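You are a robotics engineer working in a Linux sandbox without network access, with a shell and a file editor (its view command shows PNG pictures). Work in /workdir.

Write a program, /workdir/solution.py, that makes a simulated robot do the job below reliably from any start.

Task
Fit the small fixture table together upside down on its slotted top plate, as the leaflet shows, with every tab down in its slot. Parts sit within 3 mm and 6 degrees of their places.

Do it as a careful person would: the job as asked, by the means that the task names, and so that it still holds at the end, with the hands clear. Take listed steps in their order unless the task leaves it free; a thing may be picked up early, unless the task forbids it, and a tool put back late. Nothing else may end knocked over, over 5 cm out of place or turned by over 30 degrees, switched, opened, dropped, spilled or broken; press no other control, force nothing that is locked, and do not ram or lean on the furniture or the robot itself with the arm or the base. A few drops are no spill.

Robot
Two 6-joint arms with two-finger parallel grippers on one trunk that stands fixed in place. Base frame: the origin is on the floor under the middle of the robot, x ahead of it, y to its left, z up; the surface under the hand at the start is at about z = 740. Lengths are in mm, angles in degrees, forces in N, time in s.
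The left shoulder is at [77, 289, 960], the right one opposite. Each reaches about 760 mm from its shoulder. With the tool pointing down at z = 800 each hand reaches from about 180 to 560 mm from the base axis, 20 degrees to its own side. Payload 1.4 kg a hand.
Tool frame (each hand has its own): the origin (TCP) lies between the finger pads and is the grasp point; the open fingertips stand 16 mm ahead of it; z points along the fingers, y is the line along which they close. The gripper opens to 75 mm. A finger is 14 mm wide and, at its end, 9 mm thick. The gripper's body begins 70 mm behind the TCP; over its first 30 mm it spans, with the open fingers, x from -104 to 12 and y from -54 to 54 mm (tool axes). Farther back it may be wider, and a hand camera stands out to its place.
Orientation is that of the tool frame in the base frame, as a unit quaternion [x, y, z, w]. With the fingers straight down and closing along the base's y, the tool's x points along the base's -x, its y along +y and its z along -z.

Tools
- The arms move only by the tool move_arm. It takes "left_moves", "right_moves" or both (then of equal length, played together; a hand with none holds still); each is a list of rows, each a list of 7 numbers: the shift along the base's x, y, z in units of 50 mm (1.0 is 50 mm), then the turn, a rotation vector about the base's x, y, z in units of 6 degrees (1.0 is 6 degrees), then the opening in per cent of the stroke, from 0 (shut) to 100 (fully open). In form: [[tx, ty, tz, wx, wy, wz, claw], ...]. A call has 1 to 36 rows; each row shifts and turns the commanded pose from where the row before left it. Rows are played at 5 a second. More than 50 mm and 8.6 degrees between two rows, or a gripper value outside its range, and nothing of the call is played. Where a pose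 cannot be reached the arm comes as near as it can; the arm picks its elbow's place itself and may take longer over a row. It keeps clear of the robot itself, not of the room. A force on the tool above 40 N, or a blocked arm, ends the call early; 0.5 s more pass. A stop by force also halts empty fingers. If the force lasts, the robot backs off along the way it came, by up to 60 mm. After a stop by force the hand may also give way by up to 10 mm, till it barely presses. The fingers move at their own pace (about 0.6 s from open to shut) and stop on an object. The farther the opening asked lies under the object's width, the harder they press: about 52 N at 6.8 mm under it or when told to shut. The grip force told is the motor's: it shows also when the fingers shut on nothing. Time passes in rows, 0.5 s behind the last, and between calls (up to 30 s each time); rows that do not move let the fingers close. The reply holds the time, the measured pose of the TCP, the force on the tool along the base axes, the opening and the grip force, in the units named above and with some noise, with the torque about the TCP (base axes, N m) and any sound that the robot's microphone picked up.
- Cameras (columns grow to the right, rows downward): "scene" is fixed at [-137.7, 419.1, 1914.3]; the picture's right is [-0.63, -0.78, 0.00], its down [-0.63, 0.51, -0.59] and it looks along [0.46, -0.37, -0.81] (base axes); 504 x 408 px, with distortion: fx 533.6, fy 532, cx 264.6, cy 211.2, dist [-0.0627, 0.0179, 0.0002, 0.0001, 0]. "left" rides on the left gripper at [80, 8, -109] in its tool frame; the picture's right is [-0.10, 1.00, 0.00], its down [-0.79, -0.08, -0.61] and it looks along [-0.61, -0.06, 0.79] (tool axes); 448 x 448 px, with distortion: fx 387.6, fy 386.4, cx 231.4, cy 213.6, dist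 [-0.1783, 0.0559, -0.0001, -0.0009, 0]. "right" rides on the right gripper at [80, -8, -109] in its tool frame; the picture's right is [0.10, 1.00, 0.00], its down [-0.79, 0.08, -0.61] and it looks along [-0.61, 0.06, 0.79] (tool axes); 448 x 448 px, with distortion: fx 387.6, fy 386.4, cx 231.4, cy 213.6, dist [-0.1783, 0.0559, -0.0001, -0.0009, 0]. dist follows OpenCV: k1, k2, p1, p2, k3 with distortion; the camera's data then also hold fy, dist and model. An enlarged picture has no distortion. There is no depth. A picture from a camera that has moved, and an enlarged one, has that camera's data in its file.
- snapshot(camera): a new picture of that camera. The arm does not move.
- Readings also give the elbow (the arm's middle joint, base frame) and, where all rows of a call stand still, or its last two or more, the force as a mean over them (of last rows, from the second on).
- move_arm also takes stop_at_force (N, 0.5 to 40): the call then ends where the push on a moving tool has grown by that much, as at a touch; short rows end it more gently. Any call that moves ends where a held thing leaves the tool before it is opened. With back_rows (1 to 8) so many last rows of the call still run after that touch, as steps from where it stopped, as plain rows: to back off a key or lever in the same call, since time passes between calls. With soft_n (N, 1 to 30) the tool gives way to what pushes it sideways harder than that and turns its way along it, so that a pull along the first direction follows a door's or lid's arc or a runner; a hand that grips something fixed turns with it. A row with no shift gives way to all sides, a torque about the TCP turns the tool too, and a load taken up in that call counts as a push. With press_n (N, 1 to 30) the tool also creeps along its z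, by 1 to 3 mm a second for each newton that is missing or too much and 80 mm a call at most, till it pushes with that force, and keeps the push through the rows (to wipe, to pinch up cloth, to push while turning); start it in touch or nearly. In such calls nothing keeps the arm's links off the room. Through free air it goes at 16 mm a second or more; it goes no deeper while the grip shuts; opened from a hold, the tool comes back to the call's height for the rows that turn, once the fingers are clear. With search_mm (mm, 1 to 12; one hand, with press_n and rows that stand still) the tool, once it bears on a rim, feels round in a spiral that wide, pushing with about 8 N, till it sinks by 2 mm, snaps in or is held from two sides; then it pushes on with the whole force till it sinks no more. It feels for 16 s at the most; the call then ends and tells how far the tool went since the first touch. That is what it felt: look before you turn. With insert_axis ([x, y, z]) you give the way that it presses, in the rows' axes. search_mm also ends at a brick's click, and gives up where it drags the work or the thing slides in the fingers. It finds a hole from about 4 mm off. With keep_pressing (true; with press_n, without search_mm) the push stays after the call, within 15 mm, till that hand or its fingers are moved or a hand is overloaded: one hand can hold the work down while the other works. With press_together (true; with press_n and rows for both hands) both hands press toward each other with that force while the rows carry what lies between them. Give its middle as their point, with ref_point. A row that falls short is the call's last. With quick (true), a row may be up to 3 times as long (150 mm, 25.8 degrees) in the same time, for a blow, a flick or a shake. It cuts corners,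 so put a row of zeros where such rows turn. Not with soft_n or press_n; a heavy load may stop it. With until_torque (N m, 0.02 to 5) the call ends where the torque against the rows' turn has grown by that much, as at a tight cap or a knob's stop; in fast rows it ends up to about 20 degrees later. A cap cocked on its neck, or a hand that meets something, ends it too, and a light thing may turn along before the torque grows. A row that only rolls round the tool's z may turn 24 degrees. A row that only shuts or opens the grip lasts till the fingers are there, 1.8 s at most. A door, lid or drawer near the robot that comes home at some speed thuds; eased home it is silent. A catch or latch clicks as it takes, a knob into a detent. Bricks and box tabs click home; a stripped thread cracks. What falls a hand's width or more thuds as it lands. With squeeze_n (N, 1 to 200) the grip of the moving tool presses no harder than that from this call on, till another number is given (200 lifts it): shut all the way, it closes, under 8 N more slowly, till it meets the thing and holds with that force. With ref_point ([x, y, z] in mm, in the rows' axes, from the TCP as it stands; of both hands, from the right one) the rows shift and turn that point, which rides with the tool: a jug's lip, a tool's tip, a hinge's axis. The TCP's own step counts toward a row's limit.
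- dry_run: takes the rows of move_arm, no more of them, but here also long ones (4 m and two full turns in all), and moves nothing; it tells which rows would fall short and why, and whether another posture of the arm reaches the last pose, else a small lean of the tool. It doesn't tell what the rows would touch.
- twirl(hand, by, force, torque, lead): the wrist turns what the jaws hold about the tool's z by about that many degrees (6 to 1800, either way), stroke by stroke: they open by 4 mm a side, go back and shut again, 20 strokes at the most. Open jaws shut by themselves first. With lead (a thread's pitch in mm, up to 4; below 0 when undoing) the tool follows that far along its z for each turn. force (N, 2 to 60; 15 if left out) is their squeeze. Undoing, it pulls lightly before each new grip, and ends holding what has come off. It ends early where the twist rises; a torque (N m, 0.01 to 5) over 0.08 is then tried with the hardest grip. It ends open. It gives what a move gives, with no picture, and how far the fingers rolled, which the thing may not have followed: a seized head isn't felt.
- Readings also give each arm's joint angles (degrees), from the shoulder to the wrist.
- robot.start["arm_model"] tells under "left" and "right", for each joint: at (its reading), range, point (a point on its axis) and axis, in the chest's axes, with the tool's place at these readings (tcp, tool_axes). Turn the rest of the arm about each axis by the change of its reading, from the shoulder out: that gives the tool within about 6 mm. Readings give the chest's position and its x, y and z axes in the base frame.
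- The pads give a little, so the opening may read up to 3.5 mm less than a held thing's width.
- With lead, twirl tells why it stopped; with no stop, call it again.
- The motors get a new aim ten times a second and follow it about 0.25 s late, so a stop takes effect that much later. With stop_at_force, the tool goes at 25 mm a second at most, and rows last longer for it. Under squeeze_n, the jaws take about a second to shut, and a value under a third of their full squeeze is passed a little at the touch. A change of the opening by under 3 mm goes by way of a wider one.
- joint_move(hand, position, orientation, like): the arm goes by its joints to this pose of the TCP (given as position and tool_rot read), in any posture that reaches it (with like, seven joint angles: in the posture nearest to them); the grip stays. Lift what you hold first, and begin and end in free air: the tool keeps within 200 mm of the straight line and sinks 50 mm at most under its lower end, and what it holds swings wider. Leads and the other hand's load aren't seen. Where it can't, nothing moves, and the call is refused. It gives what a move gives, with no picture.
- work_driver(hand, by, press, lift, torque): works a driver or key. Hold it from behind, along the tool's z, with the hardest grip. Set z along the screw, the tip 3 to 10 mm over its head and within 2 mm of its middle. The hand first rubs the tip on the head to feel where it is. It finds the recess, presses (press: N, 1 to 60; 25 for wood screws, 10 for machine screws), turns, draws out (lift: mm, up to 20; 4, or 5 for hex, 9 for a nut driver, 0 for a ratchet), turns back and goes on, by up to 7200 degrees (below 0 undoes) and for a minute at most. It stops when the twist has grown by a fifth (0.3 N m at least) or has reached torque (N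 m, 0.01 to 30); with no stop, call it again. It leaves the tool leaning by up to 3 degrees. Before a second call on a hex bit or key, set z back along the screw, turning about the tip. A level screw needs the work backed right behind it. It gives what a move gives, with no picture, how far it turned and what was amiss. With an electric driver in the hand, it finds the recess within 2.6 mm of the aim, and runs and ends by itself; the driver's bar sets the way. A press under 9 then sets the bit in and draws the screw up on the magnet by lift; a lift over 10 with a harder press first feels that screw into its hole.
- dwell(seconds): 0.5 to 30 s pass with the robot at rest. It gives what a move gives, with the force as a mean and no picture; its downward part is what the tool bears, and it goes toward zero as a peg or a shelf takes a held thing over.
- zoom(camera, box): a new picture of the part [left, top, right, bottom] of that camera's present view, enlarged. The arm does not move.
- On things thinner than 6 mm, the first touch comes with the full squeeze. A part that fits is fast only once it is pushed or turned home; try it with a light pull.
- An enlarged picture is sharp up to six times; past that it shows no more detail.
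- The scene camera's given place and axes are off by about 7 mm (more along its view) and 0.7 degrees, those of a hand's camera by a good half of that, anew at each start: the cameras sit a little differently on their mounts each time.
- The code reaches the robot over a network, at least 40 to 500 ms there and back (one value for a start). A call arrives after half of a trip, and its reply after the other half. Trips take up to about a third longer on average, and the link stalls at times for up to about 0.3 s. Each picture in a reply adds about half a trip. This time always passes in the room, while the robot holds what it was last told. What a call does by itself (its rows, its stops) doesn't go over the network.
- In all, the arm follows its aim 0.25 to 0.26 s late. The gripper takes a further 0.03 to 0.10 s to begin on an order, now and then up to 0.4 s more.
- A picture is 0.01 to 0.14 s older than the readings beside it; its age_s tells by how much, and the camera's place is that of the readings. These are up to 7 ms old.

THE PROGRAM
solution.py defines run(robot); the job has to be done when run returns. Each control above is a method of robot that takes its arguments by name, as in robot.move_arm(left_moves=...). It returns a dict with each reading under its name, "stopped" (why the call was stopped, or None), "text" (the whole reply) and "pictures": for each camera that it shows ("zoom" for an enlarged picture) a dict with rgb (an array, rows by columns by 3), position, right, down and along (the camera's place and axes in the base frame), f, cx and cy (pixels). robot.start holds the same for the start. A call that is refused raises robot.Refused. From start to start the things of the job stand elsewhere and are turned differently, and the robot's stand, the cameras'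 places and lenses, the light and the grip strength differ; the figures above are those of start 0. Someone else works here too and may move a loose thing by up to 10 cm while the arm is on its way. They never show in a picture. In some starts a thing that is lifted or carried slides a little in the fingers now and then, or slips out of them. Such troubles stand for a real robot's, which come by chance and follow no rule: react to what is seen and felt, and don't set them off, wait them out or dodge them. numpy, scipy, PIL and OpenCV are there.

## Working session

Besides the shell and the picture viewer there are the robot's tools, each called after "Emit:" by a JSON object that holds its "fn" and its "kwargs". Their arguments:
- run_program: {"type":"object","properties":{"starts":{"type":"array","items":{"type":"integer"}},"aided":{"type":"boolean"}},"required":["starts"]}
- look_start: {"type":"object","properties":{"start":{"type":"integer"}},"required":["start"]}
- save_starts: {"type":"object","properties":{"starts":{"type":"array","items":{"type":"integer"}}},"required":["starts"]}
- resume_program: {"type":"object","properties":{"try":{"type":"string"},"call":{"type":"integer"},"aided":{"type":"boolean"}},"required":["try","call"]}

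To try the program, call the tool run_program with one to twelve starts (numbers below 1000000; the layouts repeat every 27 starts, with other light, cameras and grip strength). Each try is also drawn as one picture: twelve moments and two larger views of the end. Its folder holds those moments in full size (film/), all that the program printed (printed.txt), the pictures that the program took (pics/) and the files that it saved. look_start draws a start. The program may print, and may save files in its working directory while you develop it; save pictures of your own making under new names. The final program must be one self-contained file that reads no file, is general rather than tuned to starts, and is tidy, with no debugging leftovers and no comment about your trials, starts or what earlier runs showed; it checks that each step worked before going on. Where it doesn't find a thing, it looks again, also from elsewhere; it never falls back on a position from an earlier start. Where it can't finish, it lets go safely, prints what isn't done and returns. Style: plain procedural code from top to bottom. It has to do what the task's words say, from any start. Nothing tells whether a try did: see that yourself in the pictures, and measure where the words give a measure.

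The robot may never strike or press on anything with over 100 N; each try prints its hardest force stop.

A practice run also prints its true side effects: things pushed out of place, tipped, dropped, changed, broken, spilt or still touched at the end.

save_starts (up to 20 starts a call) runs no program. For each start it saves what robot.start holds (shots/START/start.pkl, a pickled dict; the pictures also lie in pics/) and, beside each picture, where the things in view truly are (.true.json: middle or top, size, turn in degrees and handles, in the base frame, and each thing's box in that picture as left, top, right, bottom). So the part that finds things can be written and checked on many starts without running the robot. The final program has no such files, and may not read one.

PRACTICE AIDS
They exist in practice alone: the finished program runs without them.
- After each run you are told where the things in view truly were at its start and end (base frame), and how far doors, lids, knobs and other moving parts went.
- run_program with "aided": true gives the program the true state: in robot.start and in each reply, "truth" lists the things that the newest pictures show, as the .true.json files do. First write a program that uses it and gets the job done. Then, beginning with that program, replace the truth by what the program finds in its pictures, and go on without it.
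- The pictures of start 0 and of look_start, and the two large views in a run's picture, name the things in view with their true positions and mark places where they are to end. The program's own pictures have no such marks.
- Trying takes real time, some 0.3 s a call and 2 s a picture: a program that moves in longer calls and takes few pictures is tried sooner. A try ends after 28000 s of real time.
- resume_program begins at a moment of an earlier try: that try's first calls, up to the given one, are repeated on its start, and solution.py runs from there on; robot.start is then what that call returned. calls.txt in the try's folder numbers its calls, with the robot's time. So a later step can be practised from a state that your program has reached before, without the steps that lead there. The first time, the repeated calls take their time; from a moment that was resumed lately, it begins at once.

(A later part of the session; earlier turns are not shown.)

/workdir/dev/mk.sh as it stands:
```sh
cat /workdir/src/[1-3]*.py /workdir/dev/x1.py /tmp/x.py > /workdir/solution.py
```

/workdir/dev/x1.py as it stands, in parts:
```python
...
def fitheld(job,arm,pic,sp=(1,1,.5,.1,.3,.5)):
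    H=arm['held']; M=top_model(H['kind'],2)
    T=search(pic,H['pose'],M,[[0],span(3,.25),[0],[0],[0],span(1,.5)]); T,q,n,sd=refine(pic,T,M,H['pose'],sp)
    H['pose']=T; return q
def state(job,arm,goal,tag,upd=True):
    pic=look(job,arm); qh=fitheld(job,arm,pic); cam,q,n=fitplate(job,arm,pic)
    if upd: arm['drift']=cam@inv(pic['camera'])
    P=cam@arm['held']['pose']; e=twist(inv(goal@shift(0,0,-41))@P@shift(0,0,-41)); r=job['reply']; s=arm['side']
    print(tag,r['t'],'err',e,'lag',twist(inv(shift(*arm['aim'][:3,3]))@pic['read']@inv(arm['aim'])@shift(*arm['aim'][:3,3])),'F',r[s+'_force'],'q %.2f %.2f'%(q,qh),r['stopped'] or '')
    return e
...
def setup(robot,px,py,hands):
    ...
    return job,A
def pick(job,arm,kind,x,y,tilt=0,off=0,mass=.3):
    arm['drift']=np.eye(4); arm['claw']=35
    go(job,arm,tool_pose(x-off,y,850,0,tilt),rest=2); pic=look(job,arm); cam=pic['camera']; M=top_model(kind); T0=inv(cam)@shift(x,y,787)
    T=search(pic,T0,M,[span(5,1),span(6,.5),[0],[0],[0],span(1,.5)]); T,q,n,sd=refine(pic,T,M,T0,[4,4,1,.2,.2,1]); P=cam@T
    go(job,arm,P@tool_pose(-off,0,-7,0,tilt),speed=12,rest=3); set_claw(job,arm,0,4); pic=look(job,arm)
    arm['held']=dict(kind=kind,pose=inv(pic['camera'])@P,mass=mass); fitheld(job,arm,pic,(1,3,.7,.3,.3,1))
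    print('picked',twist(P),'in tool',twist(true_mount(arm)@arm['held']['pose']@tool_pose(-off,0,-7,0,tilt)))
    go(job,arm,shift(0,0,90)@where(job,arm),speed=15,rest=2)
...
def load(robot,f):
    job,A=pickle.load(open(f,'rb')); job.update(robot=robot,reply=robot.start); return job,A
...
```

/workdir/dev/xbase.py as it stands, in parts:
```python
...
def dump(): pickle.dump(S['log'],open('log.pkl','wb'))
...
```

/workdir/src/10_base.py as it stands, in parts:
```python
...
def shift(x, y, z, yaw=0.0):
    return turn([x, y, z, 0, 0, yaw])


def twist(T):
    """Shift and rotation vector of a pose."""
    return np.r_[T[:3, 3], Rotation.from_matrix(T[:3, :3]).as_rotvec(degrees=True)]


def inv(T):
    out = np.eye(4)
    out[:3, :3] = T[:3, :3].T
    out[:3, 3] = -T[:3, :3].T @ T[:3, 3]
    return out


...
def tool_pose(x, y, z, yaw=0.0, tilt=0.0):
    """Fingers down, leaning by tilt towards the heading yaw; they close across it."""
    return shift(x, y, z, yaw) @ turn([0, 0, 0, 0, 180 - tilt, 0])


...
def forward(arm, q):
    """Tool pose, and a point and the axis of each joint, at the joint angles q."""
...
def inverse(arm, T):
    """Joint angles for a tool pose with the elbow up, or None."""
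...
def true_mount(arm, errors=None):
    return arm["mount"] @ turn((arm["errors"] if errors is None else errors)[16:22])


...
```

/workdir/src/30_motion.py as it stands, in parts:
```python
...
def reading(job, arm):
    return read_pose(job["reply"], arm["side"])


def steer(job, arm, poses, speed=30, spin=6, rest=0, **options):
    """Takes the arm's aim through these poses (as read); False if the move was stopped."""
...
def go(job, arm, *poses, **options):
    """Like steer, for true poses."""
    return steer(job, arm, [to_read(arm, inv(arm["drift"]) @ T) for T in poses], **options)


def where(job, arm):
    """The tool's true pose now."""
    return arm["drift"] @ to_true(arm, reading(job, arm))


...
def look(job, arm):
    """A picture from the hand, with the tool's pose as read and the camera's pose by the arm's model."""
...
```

```bash
cd /workdir && head -20 runs/013_start20/printed.txt; cut -c1-220 runs/013_start20/calls.txt | sed -n '26,48p'; pip list 2>/dev/null; python3 -c "import mujoco" 
```

```text
lead [-0.05 -0.36 -0.49  0.36  0.87 -0.09]
dither2 53.0 err [-0.69  2.33 -3.26  0.54 -0.07 -0.12] eq [-0.04 -0.22 -0.49  0.41 -0.45  0.1 ] lead [-0.05 -0.36 -0.49  0.36  0.87 -0.09]
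dither2 56.5 err [-1.02 -0.32 -1.04 -0.04  0.33  0.03] eq [-0.   -0.21  0.12 -0.14  0.24 -0.05] lead [-0.09 -0.58 -0.99  0.77  0.42  0.  ]
dither2 60.2 err [ 0.02  0.94  1.05  0.05  0.08 -0.12] eq [ 0.1   0.13  0.02 -0.26  0.03  0.22] lead [-0.1  -0.79 -0.87  0.63  0.66 -0.04]
dither2 63.8 err [ 0.04 -1.14 -0.23 -0.14 -0.26  0.09] eq [-0.14  0.1  -0.23  0.43 -0.07 -0.22] lead [ 0.   -0.65 -0.85  0.37  0.69  0.17]
dither2 67.4 err [-1.66  0.83 -0.97  0.32  0.41  0.15] eq [-0.04 -0.27  0.21 -0.46  0.   -0.2 ] lead [-0.14 -0.55 -1.08  0.8   0.62 -0.05]
dither2 71.0 err [ 2.18 -0.4   1.17 -0.22 -0.35 -0.23] eq [ 0.11  0.15  0.04  0.21 -0.04  0.34] lead [-0.18 -0.82 -0.87  0.34  0.62 -0.25]
dither1 74.3 err [ 0.9  -1.39 -0.02 -0.29 -0.08  0.15] eq [ 0.02 -0.09  0.18  0.16  0.16 -0.13] lead [-0.07 -0.67 -0.83  0.55  0.58  0.09]
dither1 77.5 err [ 0.29  0.69  0.05  0.2   0.09 -0.18] eq [ 0.05 -0.14  0.25 -0.31 -0.07  0.23] lead [-0.05 -0.76 -0.65  0.7   0.74 -0.04]
dither1 80.7 err [ 0.95  0.56  0.57 -0.2  -0.16  0.07] eq [ 0.16  0.24 -0.26  0.28  0.06  0.09] lead [-0.   -0.9  -0.4   0.39  0.67  0.19]
dither1 83.9 err [-0.51  0.37  0.4   0.22 -0.03  0.07] eq [-0.09  0.04  0.01 -0.16 -0.19 -0.15] lead [ 0.16 -0.66 -0.66  0.67  0.72  0.27]
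dither1 87.1 err [-1.05 -1.38 -0.48 -0.02  0.05  0.07] eq [-0.2  -0.08  0.03  0.05  0.04 -0.27] lead [ 0.07 -0.63 -0.65  0.51  0.53  0.12]
dither1 90.3 err [ 2.38  1.09  4.61  0.08 -0.68  0.1 ] eq [ 0.08  0.67 -0.06 -0.13 -0.49  0.01] lead [-0.13 -0.71 -0.62  0.56  0.57 -0.15]
plain 91.5 err [-0.2   0.33 -0.55  0.33  0.54 -0.31] eq [ 0.05 -0.59  0.89 -0.94  0.11  0.35] lead [-0.04 -0.04 -0.69  0.43  0.07 -0.15]
plain 92.7 err [ 0.4  -0.13  0.89 -0.3  -0.28  0.12] eq [ 0.05  0.41 -0.48  0.48  0.04 -0.07] lead [ 0.   -0.63  0.2  -0.51  0.19  0.2 ]
plain 93.9 err [ 1.69 -0.83  2.79 -0.13 -0.44  0.04] eq [-0.02  0.3   0.16 -0.04 -0.19 -0.06] lead [ 0.05 -0.22 -0.28 -0.03  0.23  0.13]
plain 95.2 err [-0.11  0.36  0.97  0.19 -0.27  0.04] eq [-0.12  0.22 -0.18  0.04 -0.33 -0.14] lead [ 0.03  0.08 -0.12 -0.08  0.04  0.07]
plain 96.4 err [ 0.1   0.16  0.78 -0.14 -0.11  0.12] eq [ 0.05  0.25 -0.24  0.17  0.03 -0.07] lead [-0.09  0.3  -0.3  -0.03 -0.29 -0.07]
plain 97.6 err [ 2.26 -0.04 -0.68 -0.11 -0.3  -0.11] eq [ 0.13 -0.12  0.06  0.35 -0.1   0.24] lead [-0.05  0.55 -0.55  0.14 -0.26 -0.14]
plain 98.9 err [ 0.97 -0.64  0.02 -0.11 -0.14 -0.11] eq [ 0.01 -0.05  0.1   0.12  0.    0.12] lead [ 0.08  0.44 -0.49  0.48 -0.36  0.1 ]
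26 45.3 s snapshot
27 47.2 s move_arm
28 47.5 s snapshot
29 47.9 s move_arm
30 49.3 s move_arm
31 53.0 s move_arm
32 56.5 s move_arm
33 60.2 s move_arm
34 63.8 s move_arm
35 67.4 s move_arm
36 71.0 s move_arm
37 74.3 s move_arm
38 77.5 s move_arm
39 80.7 s move_arm
40 83.9 s move_arm
41 87.1 s move_arm
42 90.3 s move_arm
43 91.5 s move_arm
44 92.7 s move_arm
45 93.9 s move_arm
46 95.2 s move_arm
47 96.4 s move_arm
48 97.6 s move_arm
```

View /workdir/runs/013_start20/film.png

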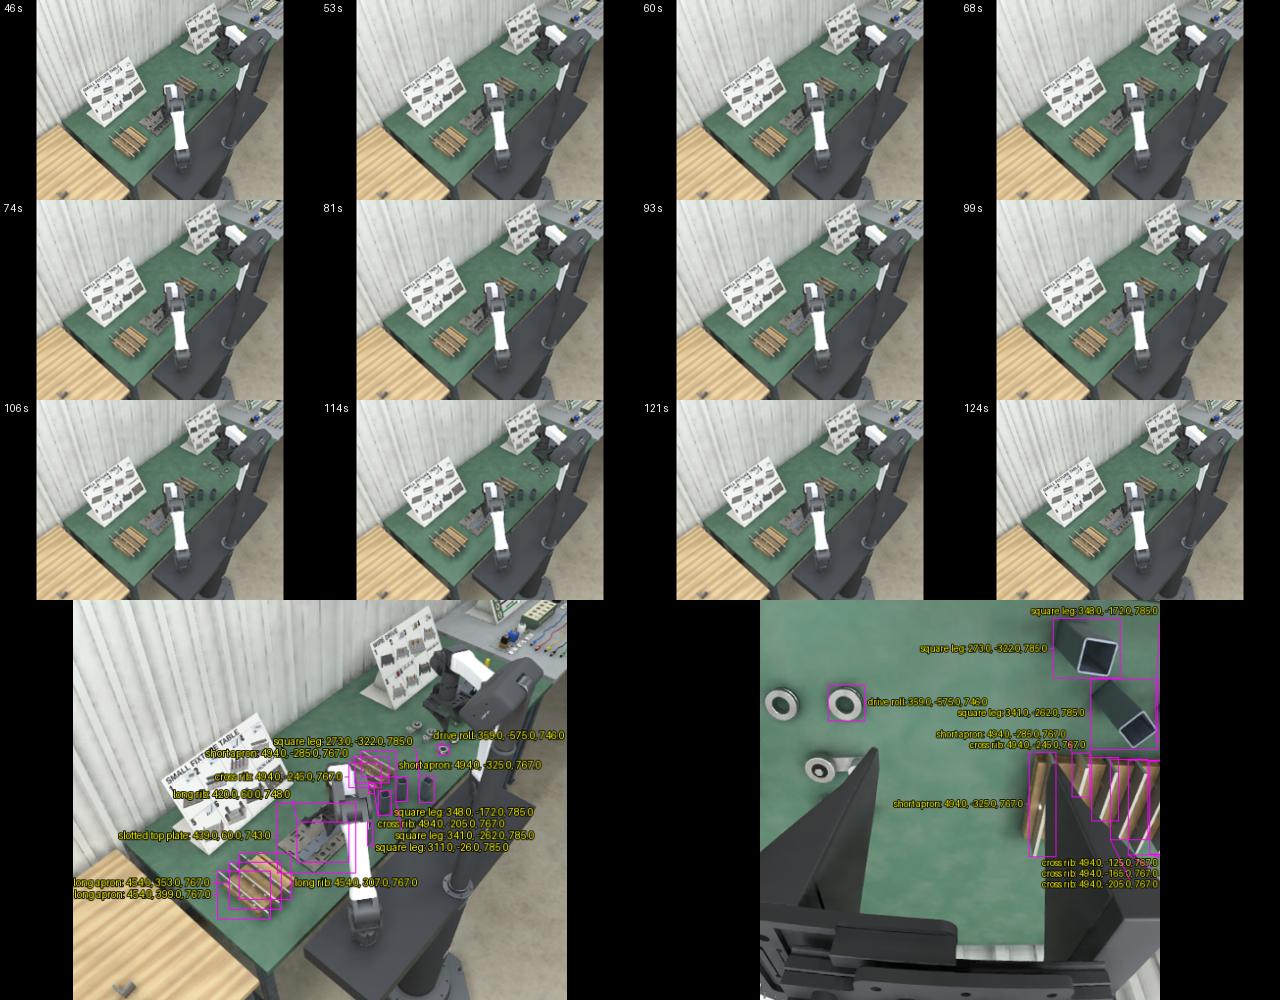

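```bash
cd /workdir && python3 - <<'E'
import pickle
e=pickle.load(open('runs/013_start20/end.pkl','rb')); print(type(e), list(e.keys()) if isinstance(e,dict) else len(e)); print(e.get('text'))
E
cat > /tmp/x.py <<'E'
def qnow(job,arm): return inverse(arm,reading(job,arm))
def jgo(job,arm,qs,rest=0,**o): return steer(job,arm,[forward(arm,q)[0] for q in qs],rest=rest,spin=8,speed=45,**o)
def run(robot):
    job,A=load(robot,'/workdir/runs/009_start20/state.pkl'); arm=A['left']; rng=np.random.default_rng(0)
    T0=shift(0,0,15)@reading(job,arm); lead=inverse(arm,arm['aim'])-qnow(job,arm); H0=true_mount(arm)@arm['held']['pose']
    qg=inverse(arm,T0); jgo(job,arm,[qg+lead],2)
    for it in range(22):
        if it<8: job['reply']=robot.dwell(seconds=1.5)
        else: jgo(job,arm,[qg+lead+(.6 if it%2 else -.6),qg+lead],4)
        r=job['reply']; pic=look(job,arm); q=fitheld(job,arm,pic,(1,2,2,.3,1,1))
        print(r['t'],r['left_gripper_width'],r['left_gripper_force'],twist(inv(H0)@true_mount(arm)@arm['held']['pose']),'%.2f'%q,qg-qnow(job,arm),r['stopped'] or '')
        if r['left_gripper_width']<1.5: print(r['text']); break
E
sh dev/mk.sh
```

```text
Traceback (most recent call last):
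  File "<stdin>", line 2, in <module>
FileNotFoundError: [Errno 2] No such file or directory: 'runs/013_start20/end.pkl'
```

Emit:
{"fn": "resume_program", "kwargs": {"try": "runs/009_start20", "call": 29}}

```text
start 20: the program ran to its end; ended at 107 s after 45 calls; force stops 0; side effects: ft rib1 is still touched; picture: runs/014_start20/film.png
truly, at the start (base frame, mm): long rib middle [454.0, 307.0, 767.0], turned 0.0 degrees; long rib middle [454.0, 261.0, 767.0], turned 0.0 degrees; cross rib middle [494.0, -125.0, 767.0], turned 0.0 degrees; cross rib middle [494.0, -165.0, 767.0], turned 0.0 degrees; cross rib middle [494.0, -205.0, 767.0], turned 0.0 degrees; cross rib middle [494.0, -245.0, 767.0], turned 0.0 degrees; long apron middle [454.0, 399.0, 767.0], turned 0.0 degrees; long apron middle [454.0, 353.0, 767.0], turned 0.0 degrees; short apron middle [494.0, -285.0, 767.0], turned 0.0 degrees; short apron middle [494.0, -325.0, 767.0], turned 0.0 degrees; square leg middle [348.0, -172.0, 785.0], turned 145.0 degrees; square leg middle [341.0, -262.0, 785.0], turned -42.0 degrees; square leg middle [311.0, -26.0, 785.0], turned 113.0 degrees; square leg middle [273.0, -322.0, 785.0], turned -93.0 degrees; slotted top plate middle [439.0, 60.0, 743.0], turned -90.0 degrees; drive roll middle [359.0, -575.0, 746.0], turned -90.0 degrees
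truly, at the end (base frame, mm): long rib middle [454.0, 307.0, 767.0], turned 0.0 degrees; long rib middle [392.0, 61.0, 777.0], turned -90.0 degrees; cross rib middle [494.0, -125.0, 767.0], turned 0.0 degrees; cross rib middle [494.0, -165.0, 767.0], turned 0.0 degrees; cross rib middle [494.0, -205.0, 767.0], turned 0.0 degrees; cross rib middle [494.0, -245.0, 767.0], turned 0.0 degrees; long apron middle [454.0, 399.0, 767.0], turned 0.0 degrees; long apron middle [454.0, 353.0, 767.0], turned 0.0 degrees; short apron middle [494.0, -285.0, 767.0], turned 0.0 degrees; short apron middle [494.0, -325.0, 767.0], turned 0.0 degrees; square leg middle [348.0, -172.0, 785.0], turned 145.0 degrees; square leg middle [341.0, -262.0, 785.0], turned -42.0 degrees; square leg middle [311.0, -26.0, 785.0], turned 113.0 degrees; square leg middle [273.0, -322.0, 785.0], turned -93.0 degrees; slotted top plate middle [439.0, 60.0, 743.0], turned -90.0 degrees; drive roll middle [359.0, -575.0, 746.0], turned -90.0 degrees
51.6 4.3 50.9 [ 0.44 -0.2  -1.31  0.01 -0.31 -0.01] 0.95 [-0.01 -0.78 -0.65  0.52 -0.16  0.01] 
54.5 4.3 50.9 [ 0.85 -0.25 -2.02  0.01 -0.47  0.  ] 0.95 [ 0.04 -0.77 -0.6   0.45 -0.04  0.06] 
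57.3 4.3 51.0 [ 1.2  -0.29 -2.59  0.02 -0.58  0.02] 0.95 [ 0.04 -0.79 -0.54  0.41 -0.04  0.06] 
60.1 4.3 50.8 [ 1.46 -0.33 -3.04  0.02 -0.63  0.02] 0.95 [ 0.04 -0.78 -0.53  0.4  -0.04  0.06] 
62.9 4.3 50.9 [ 1.64 -0.35 -3.37  0.02 -0.64  0.03] 0.95 [ 0.05 -0.8  -0.43  0.31 -0.04  0.07] 
65.7 4.3 50.9 [ 1.77 -0.36 -3.61  0.02 -0.61  0.03] 0.95 [ 0.06 -0.8  -0.39  0.28 -0.04  0.08] 
68.5 4.3 51.3 [ 1.85 -0.36 -3.78  0.02 -0.54  0.05] 0.95 [ 0.   -0.7  -0.55  0.46 -0.15  0.02] 
71.2 4.3 51.2 [ 1.89 -0.37 -3.91  0.02 -0.45  0.05] 0.95 [ 0.01 -0.71 -0.52  0.43 -0.15  0.03] 
73.7 4.3 51.3 [ 1.98 -0.39 -4.15  0.02 -0.41  0.05] 0.95 [ 0.04 -0.23 -0.36  0.36 -0.01  0.2 ] 
76.3 4.3 51.2 [ 2.01 -0.41 -4.22  0.02 -0.31  0.03] 0.95 [-0.08 -0.16 -0.63  0.23 -0.37  0.1 ] 
78.8 4.3 50.8 [ 2.09 -0.42 -4.43  0.02 -0.26  0.02] 0.95 [ 0.09 -0.13 -0.53  0.44 -0.24  0.1 ] 
81.3 4.3 51.0 [ 2.18 -0.47 -4.61  0.03 -0.23 -0.02] 0.95 [-0.01 -0.1  -1.    0.55 -0.48  0.18] 
83.7 4.3 51.1 [ 2.32 -0.49 -4.85  0.03 -0.24 -0.03] 0.95 [ 0.16 -0.23 -0.58  0.69 -0.11  0.33] 
86.2 4.3 50.9 [ 2.34 -0.47 -4.84  0.03 -0.13  0.  ] 0.95 [-0.2  -0.32 -0.89  0.78 -0.49 -0.18] 
88.8 4.3 50.9 [ 2.44 -0.49 -5.08  0.03 -0.11 -0.02] 0.95 [ 0.05 -0.21 -0.2   0.41 -0.22  0.29] 
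91.2 4.3 51.0 [ 2.46 -0.5  -5.12  0.03 -0.03 -0.02] 0.95 [-0.04 -0.28 -0.52  0.6  -0.36 -0.11] 
93.7 4.3 51.2 [ 2.47 -0.51 -5.24  0.03  0.05 -0.02] 0.95 [ 0.01 -0.15 -0.43  0.25 -0.24  0.02] 
96.2 4.3 50.8 [ 2.49 -0.5  -5.25  0.02  0.13 -0.02] 0.95 [-0.02 -0.31 -0.15  0.01 -0.36  0.16] 
98.7 4.3 51.1 [ 2.52 -0.51 -5.38  0.02  0.2  -0.02] 0.95 [ 0.08 -0.29  0.03  0.04 -0.23  0.25] 
101.1 4.3 50.8 [ 2.57 -0.52 -5.43  0.02  0.27 -0.04] 0.95 [-0.1  -0.4  -0.28  0.13 -0.49 -0.08] 
103.6 4.3 51.0 [ 2.6  -0.52 -5.51  0.02  0.34 -0.04] 0.95 [-0.08 -0.33 -0.29  0.39 -0.12  0.09] 
106.1 4.3 51.0 [ 2.59 -0.52 -5.54  0.02  0.45 -0.04] 0.93 [-0.28 -0.38 -0.78  0.49 -0.38 -0.09]
```

```bash
cd /workdir && ls runs/014_start20/pics | grep png | tr '\n' ' '; cat runs/009_start20/printed.txt | cut -c1-200 | head -20; cat dev/mont.py; P=runs/014_start20/pics; python3 dev/mont.py out 3 1 runs/009_start20/pics/021_left.png runs/009_start20/pics/028_left.png $P/032_left.png $P/040_left.png $P/056_left.png $P/074_left.png
```

```text
042_left.png 044_left.png 047_left.png 049_left.png 052_left.png 054_left.png 057_left.png 059_left.png 062_left.png 064_left.png 066_left.png 069_left.png 071_left.png 074_left.png 076_left.png 078_left.png 081_left.png 083_left.png 086_left.png 088_left.png 090_left.png 093_left.png left 0.9878048780487805 324 [ 0.23  0.92 -1.56  3.43  1.07 -3.3  -1.01 -0.15  0.04 -0.08 10.94 -1.66 -0.58  0.46 -0.17 -0.01  1.75 -0.7   1.3   0.04 -0.06 -0.06]
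picked [453.1  263.24 787.95  -0.    -0.09  -0.19] in tool [ 0.37  0.24  2.67 -0.2   0.36  0.12]
hover 33.6 err [ 0.32 -3.46 16.64 -0.66 -0.37  0.22] lag [-4.41 -1.73 -1.55 -0.31  0.74  0.06] F [0.4, 1.0, -2.3] q 0.97 1.00 
hover 35.7 err [ 1.21 -5.36 16.24 -0.61 -0.03 -0.04] lag [-5.22 -0.53 -3.31  0.04  0.77 -0.05] F [-6.1, 5.3, -2.0] q 0.98 1.00 
low 38.0 err [ 1.42 -5.38 16.   -0.57 -0.16 -0.01] lag [-4.87 -1.05 -4.   -0.05  0.62 -0.04] F [-0.8, 0.8, -2.8] q 0.97 1.00 
low 40.7 err [ 1.05 -6.06  5.7  -0.61 -0.3  -0.02] lag [-5.34 -0.92 -3.3  -0.22  0.57 -0.  ] F [-0.3, -0.2, -1.7] q 0.94 1.00 
low 42.9 err [ 0.95 -6.27  4.85 -0.65 -0.26 -0.06] lag [-5.75  0.17 -3.95 -0.21  0.71 -0.05] F [-0.9, 0.3, -2.8] q 0.97 1.00 
low 45.0 err [ 0.6  -6.76  4.1  -0.88 -0.2  -0.1 ] lag [-6.64 -0.28 -4.85 -0.08  0.9  -0.11] F [-1.8, 2.0, -2.5] q 0.96 1.00 
low 47.2 err [ 0.76 -6.74  3.95 -0.89 -0.3  -0.09] lag [-6.55 -0.69 -4.86 -0.2   0.9  -0.18] F [-0.6, 1.0, -1.4] q 0.97 1.00 
pre 49.3 err [ 0.68 -5.78  3.91 -0.7  -0.22 -0.06] lag [-5.8  -0.85 -4.8  -0.17  0.71 -0.16] F [-0.6, 0.5, -2.6] q 0.96 1.00 
t: 67.9
left_position: [389.4, 45.6, 782.2]
left_tool_rot: [0.681, 0.73, 0.024, 0.061]
left_force: [ [('left_mean force', [-0.56, 0.3, 7.72]), ('right_mean force', [-0.06, -0.05, 0.03]), ("left joints allow a turn about the tool's z of", [70.0, -170.0]), ('the left tool went since the f
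searched 67.9 err [ 0.54 -0.47  3.02  5.83  1.01  0.26] lag [-6.65 -5.2  -8.16  0.65 -5.54  0.44] F [3.7, -1.9, 9.1] q 0.99 1.00 
rest 69.8 err [ 0.68 -0.49  2.64  5.98  1.    0.3 ] lag [-6.65 -5.2  -8.16  0.66 -5.54  0.44] F [2.5, -2.6, 11.4] q 0.99 1.00 
import sys,cv2,numpy as np,glob,os
# usage: mont.py out cols scale files...
out,cols,sc=sys.argv[1],int(sys.argv[2]),float(sys.argv[3]); fs=sys.argv[4:]
ims=[]
for f in fs:
    im=cv2.imread(f); im=cv2.resize(im,None,fx=sc,fy=sc,interpolation=cv2.INTER_CUBIC if sc>1 else cv2.INTER_AREA)
    cv2.putText(im,os.path.basename(f)[:-4],(3,14),0,0.45,(0,255,255),1); ims.append(im)
H=max(i.shape[0] for i in ims); W=max(i.shape[1] for i in ims)
rows=(len(ims)+cols-1)//cols
M=np.zeros((H*rows,W*cols,3),np.uint8)
for k,i in enumerate(ims): M[k//cols*H:k//cols*H+i.shape[0],k%cols*W:k%cols*W+i.shape[1]]=i
cv2.imwrite('/workdir/view/'+out+'.png',M)[ WARN:0@0.060] global loadsave.cpp:275 findDecoder imread_('runs/014_start20/pics/032_left.png'): can't open/read file: check file path/integrity
Traceback (most recent call last):
  File "/workdir/dev/mont.py", line 6, in <module>
    im=cv2.imread(f); im=cv2.resize(im,None,fx=sc,fy=sc,interpolation=cv2.INTER_CUBIC if sc>1 else cv2.INTER_AREA)
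                         ~~~~~~~~~~^^^^^^^^^^^^^^^^^^^^^^^^^^^^^^^^^^^^^^^^^^^^^^^^^^^^^^^^^^^^^^^^^^^^^^^^^^^^^^^
cv2.error: OpenCV(4.12.0) /io/opencv/modules/imgproc/src/resize.cpp:4208: error: (-215:Assertion failed) !ssize.empty() in function 'resize'
```

View /workdir/view/out.png

```text
The path /workdir/view/out.png does not exist. Please provide a valid path.
```

```bash
cd /workdir && P=runs/014_start20/pics; python3 dev/mont.py out 3 1 runs/009_start20/pics/021_left.png runs/009_start20/pics/028_left.png $P/042_left.png $P/052_left.png $P/069_left.png $P/093_left.png
```

```text
(no output)
```

View /workdir/view/out.png

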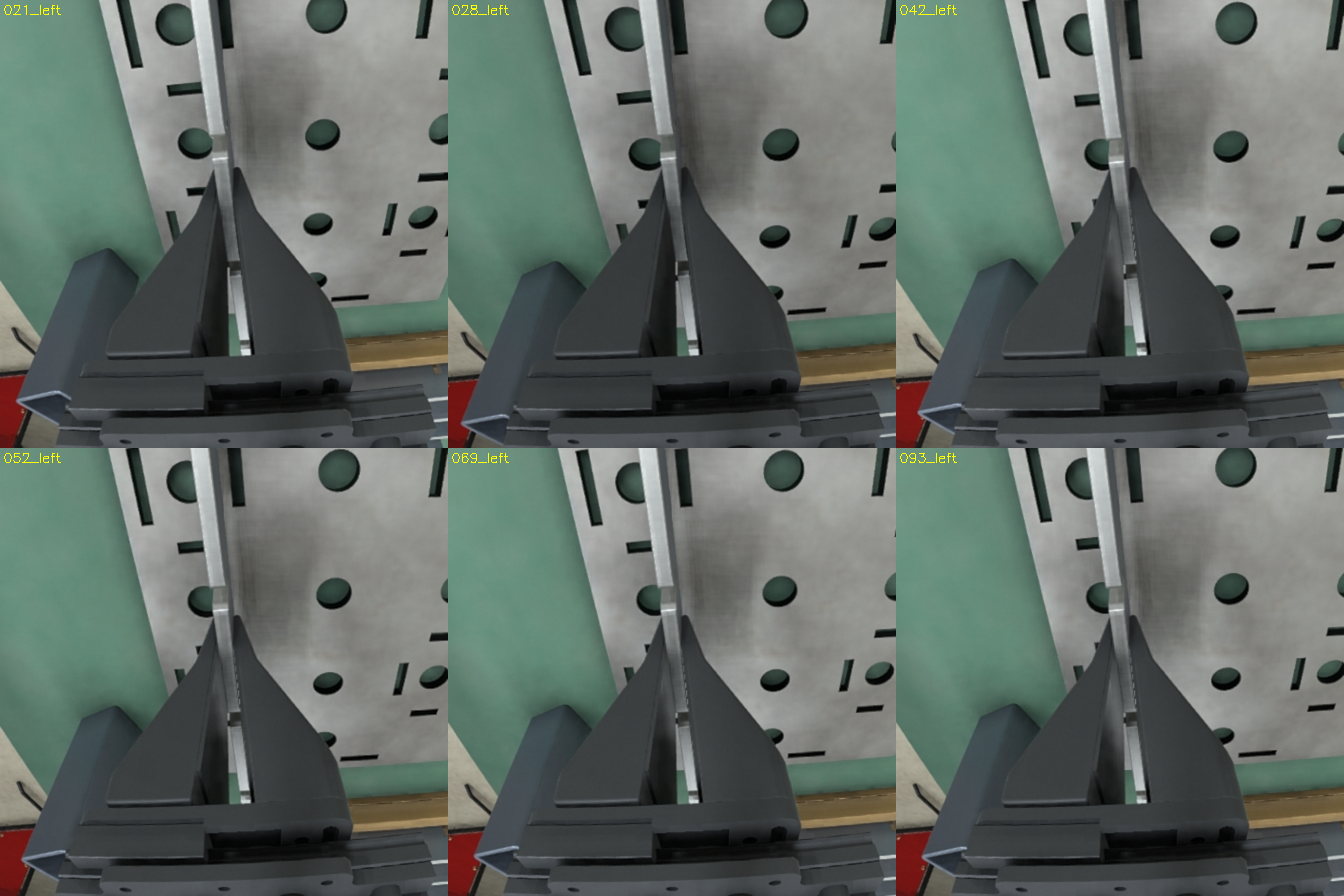

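```bash
cd /workdir && python3 - <<'E'
s=open('dev/x1.py').read()
s=s.replace("def pick(job,arm,kind,x,y,tilt=0,off=0,mass=.3):","def pick(job,arm,kind,x,y,tilt=0,off=0,mass=.3,deep=7):").replace("tool_pose(-off,0,-7,0,tilt)","tool_pose(-off,0,-deep,0,tilt)")
s+='''
def qnow(job,arm): return inverse(arm,reading(job,arm))
def jgo(job,arm,qs,rest=0,**o): return steer(job,arm,[forward(arm,q)[0] for q in qs],rest=rest,spin=8,speed=45,**o)
def plate_from_truth(robot):
    th=robot.start['truth']; th=th['things'] if isinstance(th,dict) else th
    c=[t['centre'] for t in th if t['name']=='short apron']; return c[0][0]-55,min(a[1] for a in c)+385
def things(r):
    th=r['truth']; return th['things'] if isinstance(th,dict) else th
'''
open('dev/x1.py','w').write(s)
E
cat > /tmp/x.py <<'E'
def run(robot):
    px,py=plate_from_truth(robot); job,A=setup(robot,px,py,['left']); arm=A['left']; D=[]
    pick(job,arm,'long rib',px+15,py+201,20,0,.3,16)
    B=where(job,arm)
    for it in range(20):
        d=[(0,-100,0),(0,-100,-30),(-40,-100,0),(0,0,0)][it%4]
        go(job,arm,shift(*d)@B,speed=20,rest=1); r=job['reply']; s=robot.snapshot(camera='left')
        t=[t for t in things(s) if t['name']=='long rib']; W=where(job,arm)
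        t=min(t,key=lambda t:np.linalg.norm(t['centre']-W[:3,3])) if t else None
        D.append((r['t'],r['left_gripper_width'],t and np.array(t['centre'])-W[:3,3],t and t['tilt'],r['stopped'],r['text']))
        if r['left_gripper_width']<1.5: break
    pickle.dump(D,open('log.pkl','wb'))
E
sh dev/mk.sh
```

```text
(no output)
```

Emit:
{"fn": "run_program", "kwargs": {"starts": [20,4,11,12,3,6], "aided": true}}

```text
start 20: the program ran to its end; ended at 75 s after 53 calls; force stops 0; side effects: ft rib1 is still touched; picture: runs/015_start20/film.png
truly, at the start (base frame, mm): long rib middle [454.0, 307.0, 767.0], turned 0.0 degrees; long rib middle [454.0, 261.0, 767.0], turned 0.0 degrees; cross rib middle [494.0, -125.0, 767.0], turned 0.0 degrees; cross rib middle [494.0, -165.0, 767.0], turned 0.0 degrees; cross rib middle [494.0, -205.0, 767.0], turned 0.0 degrees; cross rib middle [494.0, -245.0, 767.0], turned 0.0 degrees; long apron middle [454.0, 399.0, 767.0], turned 0.0 degrees; long apron middle [454.0, 353.0, 767.0], turned 0.0 degrees; short apron middle [494.0, -285.0, 767.0], turned 0.0 degrees; short apron middle [494.0, -325.0, 767.0], turned 0.0 degrees; square leg middle [348.0, -172.0, 785.0], turned 145.0 degrees; square leg middle [341.0, -262.0, 785.0], turned -42.0 degrees; square leg middle [311.0, -26.0, 785.0], turned 113.0 degrees; square leg middle [273.0, -322.0, 785.0], turned -93.0 degrees; slotted top plate middle [439.0, 60.0, 743.0], turned -90.0 degrees; drive roll middle [359.0, -575.0, 746.0], turned -90.0 degrees
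truly, at the end (base frame, mm): long rib middle [454.0, 307.0, 767.0], turned 0.0 degrees; long rib middle [439.0, 260.0, 838.0], turned 0.0 degrees; cross rib middle [494.0, -125.0, 767.0], turned 0.0 degrees; cross rib middle [494.0, -165.0, 767.0], turned 0.0 degrees; cross rib middle [494.0, -205.0, 767.0], turned 0.0 degrees; cross rib middle [494.0, -245.0, 767.0], turned 0.0 degrees; long apron middle [454.0, 399.0, 767.0], turned 0.0 degrees; long apron middle [454.0, 353.0, 767.0], turned 0.0 degrees; short apron middle [494.0, -285.0, 767.0], turned 0.0 degrees; short apron middle [494.0, -325.0, 767.0], turned 0.0 degrees; square leg middle [348.0, -172.0, 785.0], turned 145.0 degrees; square leg middle [341.0, -262.0, 785.0], turned -42.0 degrees; square leg middle [311.0, -26.0, 785.0], turned 113.0 degrees; square leg middle [273.0, -322.0, 785.0], turned -93.0 degrees; slotted top plate middle [439.0, 60.0, 743.0], turned -90.0 degrees; drive roll middle [359.0, -575.0, 746.0], turned -90.0 degrees
left 0.9847560975609756 323 [ 0.22  1.02 -1.68  3.45  1.08 -3.31 -1.03 -0.13 -0.03 -0.04 10.6  -1.52 -0.72  0.45 -0.15 -0.01  1.68 -0.52  1.16  0.03 -0.05 -0.04]
picked [452.78 263.86 787.37  -0.    -0.01  -0.06] in tool [4.82 0.21 8.21 0.08 0.48 0.01]

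start 4: the program ran to its end; ended at 85 s after 53 calls; force stops 0; side effects: ft rib1 is still touched; picture: runs/015_start4/film.png
truly, at the start (base frame, mm): long rib middle [454.0, 307.0, 767.0], turned 0.0 degrees; long rib middle [454.0, 261.0, 767.0], turned 0.0 degrees; cross rib middle [494.0, -125.0, 767.0], turned 0.0 degrees; cross rib middle [494.0, -165.0, 767.0], turned 0.0 degrees; cross rib middle [494.0, -205.0, 767.0], turned 0.0 degrees; cross rib middle [494.0, -245.0, 767.0], turned 0.0 degrees; long apron middle [454.0, 399.0, 767.0], turned 0.0 degrees; long apron middle [454.0, 353.0, 767.0], turned 0.0 degrees; short apron middle [494.0, -285.0, 767.0], turned 0.0 degrees; short apron middle [494.0, -325.0, 767.0], turned 0.0 degrees; square leg middle [336.0, -451.0, 785.0], turned 77.0 degrees; square leg middle [522.0, -424.0, 785.0], turned -1.0 degrees; square leg middle [292.0, -125.0, 785.0], turned -166.0 degrees; drive roll middle [359.0, -575.0, 746.0], turned -90.0 degrees; pressure arm middle [446.0, -600.0, 754.0], turned -86.0 degrees; slotted top plate middle [439.0, 60.0, 743.0], turned -90.0 degrees
truly, at the end (base frame, mm): long rib middle [454.0, 307.0, 767.0], turned 0.0 degrees; long rib middle [445.0, 261.0, 840.0], turned 0.0 degrees; cross rib middle [494.0, -125.0, 767.0], turned 0.0 degrees; cross rib middle [494.0, -165.0, 767.0], turned 0.0 degrees; cross rib middle [494.0, -205.0, 767.0], turned 0.0 degrees; cross rib middle [494.0, -245.0, 767.0], turned 0.0 degrees; long apron middle [454.0, 399.0, 767.0], turned 0.0 degrees; long apron middle [454.0, 353.0, 767.0], turned 0.0 degrees; short apron middle [494.0, -285.0, 767.0], turned 0.0 degrees; short apron middle [494.0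, -325.0, 767.0], turned 0.0 degrees; square leg middle [336.0, -451.0, 785.0], turned 77.0 degrees; square leg middle [522.0, -424.0, 785.0], turned -1.0 degrees; square leg middle [292.0, -62.0, 785.0], turned 145.0 degrees; square leg middle [292.0, -125.0, 785.0], turned -166.0 degrees; drive roll middle [359.0, -575.0, 746.0], turned -90.0 degrees; slotted top plate middle [439.0, 60.0, 743.0], turned -90.0 degrees
left 0.9910714285714286 333 [-0.15 -0.97 -0.4  -1.74 -0.24  1.15 -0.12 -0.23 -0.21 -0.01 -4.63 -0.15 -1.76  0.24 -0.25  0.01 -1.22 -5.25 -1.66  0.09 -0.04 -0.01]
picked [452.29 260.75 786.9   -0.     0.07  -0.01] in tool [ 4.33 -0.24  7.52  0.19  0.45  0.12]

start 11: the program ran to its end; ended at 85 s after 53 calls; force stops 0; side effects: ft rib1 is still touched; picture: runs/015_start11/film.png
truly, at the start (base frame, mm): long rib middle [454.0, 307.0, 767.0], turned 0.0 degrees; long rib middle [454.0, 261.0, 767.0], turned 0.0 degrees; cross rib middle [494.0, -125.0, 767.0], turned 0.0 degrees; cross rib middle [494.0, -165.0, 767.0], turned 0.0 degrees; cross rib middle [494.0, -205.0, 767.0], turned 0.0 degrees; cross rib middle [494.0, -245.0, 767.0], turned 0.0 degrees; long apron middle [454.0, 399.0, 767.0], turned 0.0 degrees; long apron middle [454.0, 353.0, 767.0], turned 0.0 degrees; short apron middle [494.0, -285.0, 767.0], turned 0.0 degrees; short apron middle [494.0, -325.0, 767.0], turned 0.0 degrees; square leg middle [567.0, -17.0, 785.0], turned -73.0 degrees; square leg middle [291.0, 80.0, 785.0], turned -113.0 degrees; square leg middle [388.0, -119.0, 785.0], turned -5.0 degrees; square leg middle [272.0, -51.0, 785.0], turned -133.0 degrees; slotted top plate middle [439.0, 60.0, 743.0], turned -90.0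 degrees; drive roll middle [359.0, -575.0, 746.0], turned -90.0 degrees
truly, at the end (base frame, mm): long rib middle [454.0, 307.0, 767.0], turned 0.0 degrees; long rib middle [438.0, 263.0, 838.0], turned 0.0 degrees; cross rib middle [494.0, -125.0, 767.0], turned 0.0 degrees; cross rib middle [494.0, -165.0, 767.0], turned 0.0 degrees; cross rib middle [494.0, -205.0, 767.0], turned 0.0 degrees; cross rib middle [494.0, -245.0, 767.0], turned 0.0 degrees; long apron middle [454.0, 399.0, 767.0], turned 0.0 degrees; long apron middle [454.0, 353.0, 767.0], turned 0.0 degrees; short apron middle [494.0, -285.0, 767.0], turned 0.0 degrees; short apron middle [494.0, -325.0, 767.0], turned 0.0 degrees; square leg middle [567.0, -17.0, 785.0], turned -73.0 degrees; square leg middle [291.0, 80.0, 785.0], turned -113.0 degrees; square leg middle [388.0, -119.0, 785.0], turned -5.0 degrees; square leg middle [272.0, -51.0, 785.0], turned -133.0 degrees; slotted top plate middle [439.0, 60.0, 743.0], turned -90.0 degrees; drive roll middle [359.0, -575.0, 746.0], turned -90.0 degrees
left 0.7912457912457912 235 [ 0.12  0.53 -1.28  4.07  1.74  2.15 -0.82 -0.21 -0.47  0.23 12.44  0.21 -0.76  0.47 -0.05 -0.   -1.26  2.34  6.72  0.45 -0.24 -0.17]
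picked [451.72 264.12 787.87  -0.    -0.07   0.01] in tool [ 2.56 -0.18  7.69  0.26  0.06 -0.22]

start 12: the program ran to its end; ended at 72 s after 53 calls; force stops 0; side effects: ft rib1 is still touched; picture: runs/015_start12/film.png
truly, at the start (base frame, mm): long rib middle [454.0, 307.0, 767.0], turned 0.0 degrees; long rib middle [454.0, 261.0, 767.0], turned 0.0 degrees; cross rib middle [494.0, -125.0, 767.0], turned 0.0 degrees; cross rib middle [494.0, -165.0, 767.0], turned 0.0 degrees; cross rib middle [494.0, -205.0, 767.0], turned 0.0 degrees; cross rib middle [494.0, -245.0, 767.0], turned 0.0 degrees; long apron middle [454.0, 399.0, 767.0], turned 0.0 degrees; long apron middle [454.0, 353.0, 767.0], turned 0.0 degrees; short apron middle [494.0, -285.0, 767.0], turned 0.0 degrees; short apron middle [494.0, -325.0, 767.0], turned 0.0 degrees; square leg middle [600.0, 16.0, 785.0], turned 60.0 degrees; square leg middle [351.0, -346.0, 785.0], turned 0.0 degrees; drive roll middle [359.0, -575.0, 746.0], turned -90.0 degrees; pressure arm middle [446.0, -600.0, 754.0], turned -86.0 degrees; slotted top plate middle [439.0, 60.0, 743.0], turned -90.0 degrees; drive roll middle [359.0, -655.0, 746.0], turned -90.0 degrees
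truly, at the end (base frame, mm): long rib middle [454.0, 307.0, 767.0], turned 0.0 degrees; long rib middle [444.0, 264.0, 839.0], turned 0.0 degrees; cross rib middle [494.0, -125.0, 767.0], turned 0.0 degrees; cross rib middle [494.0, -165.0, 767.0], turned 0.0 degrees; cross rib middle [494.0, -205.0, 767.0], turned 0.0 degrees; cross rib middle [494.0, -245.0, 767.0], turned 0.0 degrees; long apron middle [454.0, 399.0, 767.0], turned 0.0 degrees; long apron middle [454.0, 353.0, 767.0], turned 0.0 degrees; short apron middle [494.0, -285.0, 767.0], turned 0.0 degrees; short apron middle [494.0, -325.0, 767.0], turned 0.0 degrees; square leg middle [336.0, -166.0, 785.0], turned 74.0 degrees; square leg middle [600.0, 16.0, 785.0], turned 60.0 degrees; square leg middle [351.0, -346.0, 785.0], turned 0.0 degrees; drive roll middle [359.0, -575.0, 746.0], turned -90.0 degrees; slotted top plate middle [439.0, 60.0, 743.0], turned -90.0 degrees; pressure arm middle [446.0, -600.0, 754.0], turned -86.0 degrees
left 1.0 322 [ 0.22 -0.26 -0.69 -0.25  1.43 -1.88 -0.54 -0.14 -0.04 -0.35  0.49 -2.01 -1.17  0.17 -0.18 -0.01  0.94 -1.51  0.46 -0.21  0.15  0.11]
picked [453.74 262.27 787.55  -0.    -0.02  -0.06] in tool [ 5.35 -0.68  6.17  0.2   0.27  0.18]

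start 3: the program ran to its end; ended at 64 s after 53 calls; force stops 0; side effects: ft rib1 is still touched; picture: runs/015_start3/film.png
truly, at the start (base frame, mm): long rib middle [454.0, 357.0, 767.0], turned 0.0 degrees; long rib middle [454.0, 311.0, 767.0], turned 0.0 degrees; cross rib middle [494.0, -75.0, 767.0], turned 0.0 degrees; cross rib middle [494.0, -115.0, 767.0], turned 0.0 degrees; cross rib middle [494.0, -155.0, 767.0], turned 0.0 degrees; cross rib middle [494.0, -195.0, 767.0], turned 0.0 degrees; long apron middle [454.0, 449.0, 767.0], turned 0.0 degrees; long apron middle [454.0, 403.0, 767.0], turned 0.0 degrees; short apron middle [494.0, -235.0, 767.0], turned 0.0 degrees; short apron middle [494.0, -275.0, 767.0], turned 0.0 degrees; square leg middle [369.0, -117.0, 785.0], turned 4.0 degrees; square leg middle [307.0, 100.0, 785.0], turned -69.0 degrees; square leg middle [289.0, 41.0, 785.0], turned -138.0 degrees; square leg middle [368.0, -62.0, 785.0], turned 28.0 degrees; drive roll middle [359.0, -525.0, 746.0], turned -90.0 degrees; slotted top plate middle [439.0, 110.0, 743.0], turned -90.0 degrees
truly, at the end (base frame, mm): long rib middle [454.0, 357.0, 767.0], turned 0.0 degrees; long rib middle [441.0, 310.0, 837.0], turned 0.0 degrees; cross rib middle [494.0, -75.0, 767.0], turned 0.0 degrees; cross rib middle [494.0, -115.0, 767.0], turned 0.0 degrees; cross rib middle [494.0, -155.0, 767.0], turned 0.0 degrees; cross rib middle [494.0, -195.0, 767.0], turned 0.0 degrees; long apron middle [454.0, 449.0, 767.0], turned 0.0 degrees; long apron middle [454.0, 403.0, 767.0], turned 0.0 degrees; short apron middle [494.0, -235.0, 767.0], turned 0.0 degrees; short apron middle [494.0, -275.0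, 767.0], turned 0.0 degrees; square leg middle [369.0, -117.0, 785.0], turned 4.0 degrees; square leg middle [307.0, 100.0, 785.0], turned -69.0 degrees; square leg middle [289.0, 41.0, 785.0], turned -138.0 degrees; square leg middle [368.0, -62.0, 785.0], turned 28.0 degrees; slotted top plate middle [439.0, 110.0, 743.0], turned -90.0 degrees; drive roll middle [359.0, -525.0, 746.0], turned -90.0 degrees
left 0.9860627177700348 283 [ 0.67 -1.1  -0.02 -1.34  1.48 -0.41 -0.04 -0.4  -0.25 -0.19 -1.58 -0.74 -0.68  0.16 -0.18 -0.03  0.88  3.26  7.64  0.09 -0.01 -0.02]
picked [453.99 311.52 787.37  -0.     0.03   0.08] in tool [ 4.22 -0.15  6.76  0.25  0.09 -0.05]

start 6: the program ran to its end; ended at 62 s after 53 calls; force stops 0; side effects: ft rib1 is still touched; picture: runs/015_start6/film.png
truly, at the start (base frame, mm): long rib middle [454.0, 357.0, 767.0], turned 0.0 degrees; long rib middle [454.0, 311.0, 767.0], turned 0.0 degrees; cross rib middle [494.0, -75.0, 767.0], turned 0.0 degrees; cross rib middle [494.0, -115.0, 767.0], turned 0.0 degrees; cross rib middle [494.0, -155.0, 767.0], turned 0.0 degrees; cross rib middle [494.0, -195.0, 767.0], turned 0.0 degrees; long apron middle [454.0, 449.0, 767.0], turned 0.0 degrees; long apron middle [454.0, 403.0, 767.0], turned 0.0 degrees; short apron middle [494.0, -235.0, 767.0], turned 0.0 degrees; short apron middle [494.0, -275.0, 767.0], turned 0.0 degrees; square leg middle [390.0, -341.0, 785.0], turned 38.0 degrees; square leg middle [305.0, -330.0, 785.0], turned -169.0 degrees; drive roll middle [359.0, -525.0, 746.0], turned -90.0 degrees; pressure arm middle [446.0, -550.0, 754.0], turned -86.0 degrees; drive roll middle [359.0, -605.0, 746.0], turned -90.0 degrees; pressure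 arm middle [520.0, -550.0, 754.0], turned -97.0 degrees
truly, at the end (base frame, mm): long rib middle [454.0, 357.0, 767.0], turned 0.0 degrees; long rib middle [442.0, 309.0, 840.0], turned 0.0 degrees; cross rib middle [494.0, -75.0, 767.0], turned 0.0 degrees; cross rib middle [494.0, -115.0, 767.0], turned 0.0 degrees; cross rib middle [494.0, -155.0, 767.0], turned 0.0 degrees; cross rib middle [494.0, -195.0, 767.0], turned 0.0 degrees; long apron middle [454.0, 449.0, 767.0], turned 0.0 degrees; long apron middle [454.0, 403.0, 767.0], turned 0.0 degrees; short apron middle [494.0, -235.0, 767.0], turned 0.0 degrees; short apron middle [494.0, -275.0, 767.0], turned 0.0 degrees; square leg middle [603.0, 67.0, 785.0], turned 166.0 degrees; square leg middle [390.0, -341.0, 785.0], turned 38.0 degrees; square leg middle [283.0, -17.0, 785.0], turned -58.0 degrees; square leg middle [305.0, -330.0, 785.0], turned -169.0 degrees; drive roll middle [359.0, -525.0, 746.0], turned -90.0 degrees; slotted top plate middle [439.0, 110.0, 743.0], turned -90.0 degrees
left 1.0 318 [ 0.3   0.38 -1.53  2.5   2.92  1.8  -1.    0.    0.06  0.12  7.27 -3.47 -0.27  0.17  0.08 -0.01  1.55  2.01  2.55  0.41  0.14  0.02]
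picked [453.12 314.32 788.06  -0.    -0.06   0.08] in tool [ 4.16 -1.09  8.68  0.63  0.31 -0.02]
```

```bash
cd /workdir && python3 - <<'E'
import pickle,numpy as np
np.set_printoptions(precision=0,suppress=True,linewidth=200)
for s in (20,4,11,12,3,6):
    D=pickle.load(open(f'runs/015_start{s}/log.pkl','rb'))
    print(s,'w',sorted(set(d[1] for d in D)),'tilt',sorted(set(d[3] for d in D)),set(d[4] for d in D))
    for k in (0,2): print('   ',np.array([d[2][k] for d in D]))
E
```

```text
20 w [4.5] tilt [3, 4] {None}
    [2. 2. 1. 2. 2. 2. 1. 3. 2. 1. 2. 3. 2. 1. 2. 2. 2. 0. 1. 2.]
    [-13. -13. -14. -13. -13. -13. -14. -13. -13. -13. -13. -13. -13. -14. -13. -13. -13. -13. -14. -13.]
4 w [4.2] tilt [3] {None}
    [1. 1. 1. 2. 2. 1. 2. 2. 1. 1. 1. 2. 2. 1. 1. 2. 1. 1. 2. 2.]
    [ -9. -10. -10.  -9. -10. -11. -10. -10. -10. -10. -10.  -9. -10. -10. -10. -10. -10. -10. -10. -10.]
11 w [4.1] tilt [4] {None}
    [4. 4. 3. 4. 3. 3. 4. 5. 4. 3. 3. 5. 4. 4. 3. 5. 4. 3. 3. 5.]
    [-13. -13. -12. -13. -13. -13. -13. -13. -13. -13. -13. -13. -13. -13. -13. -13. -12. -13. -13. -13.]
12 w [4.3] tilt [3, 4] {None}
    [-1. -1. -1. -1. -1. -1. -1. -0. -1. -1. -1. -0. -1. -1. -1. -1. -1. -1. -0. -0.]
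    [-11. -11. -11. -11. -10. -11. -11. -11. -10. -11. -11. -11. -11. -11. -11. -10. -10. -12. -11. -10.]
3 w [4.4] tilt [4] {None}
    [0. 1. 1. 1. 1. 0. 1. 1. 1. 1. 1. 0. 1. 1. 1. 1. 1. 0. 1. 1.]
    [-10. -10. -10. -10. -12. -12. -12. -12. -12. -12. -13. -12. -11. -13. -12. -12. -12. -12. -13. -12.]
6 w [4.5] tilt [3, 4] {None}
    [2. 2. 2. 3. 2. 2. 2. 3. 2. 1. 2. 2. 2. 2. 2. 3. 3. 1. 2. 3.]
    [-14. -14. -13. -14. -14. -14. -14. -15. -15. -14. -14. -14. -15. -14. -14. -14. -14. -14. -14. -14.]
```

```bash
cd /workdir && P=runs/015_start12/pics; ls $P | grep png | head -12 | tr '\n' ' '; python3 dev/mont.py out 2 1.4 $P/009_left.png $P/012_left.png $P/015_left.png $P/017_left.png
```

```text
000_left.png 000_right.png 000_scene.png 002_left.png 005_left.png 008_left.png 012_left.png 015_left.png 019_left.png 022_left.png 024_left.png 026_left.png [ WARN:0@0.029] global loadsave.cpp:275 findDecoder imread_('runs/015_start12/pics/009_left.png'): can't open/read file: check file path/integrity
Traceback (most recent call last):
  File "/workdir/dev/mont.py", line 6, in <module>
    im=cv2.imread(f); im=cv2.resize(im,None,fx=sc,fy=sc,interpolation=cv2.INTER_CUBIC if sc>1 else cv2.INTER_AREA)
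                         ~~~~~~~~~~^^^^^^^^^^^^^^^^^^^^^^^^^^^^^^^^^^^^^^^^^^^^^^^^^^^^^^^^^^^^^^^^^^^^^^^^^^^^^^^
cv2.error: OpenCV(4.12.0) /io/opencv/modules/imgproc/src/resize.cpp:4208: error: (-215:Assertion failed) !ssize.empty() in function 'resize'
```

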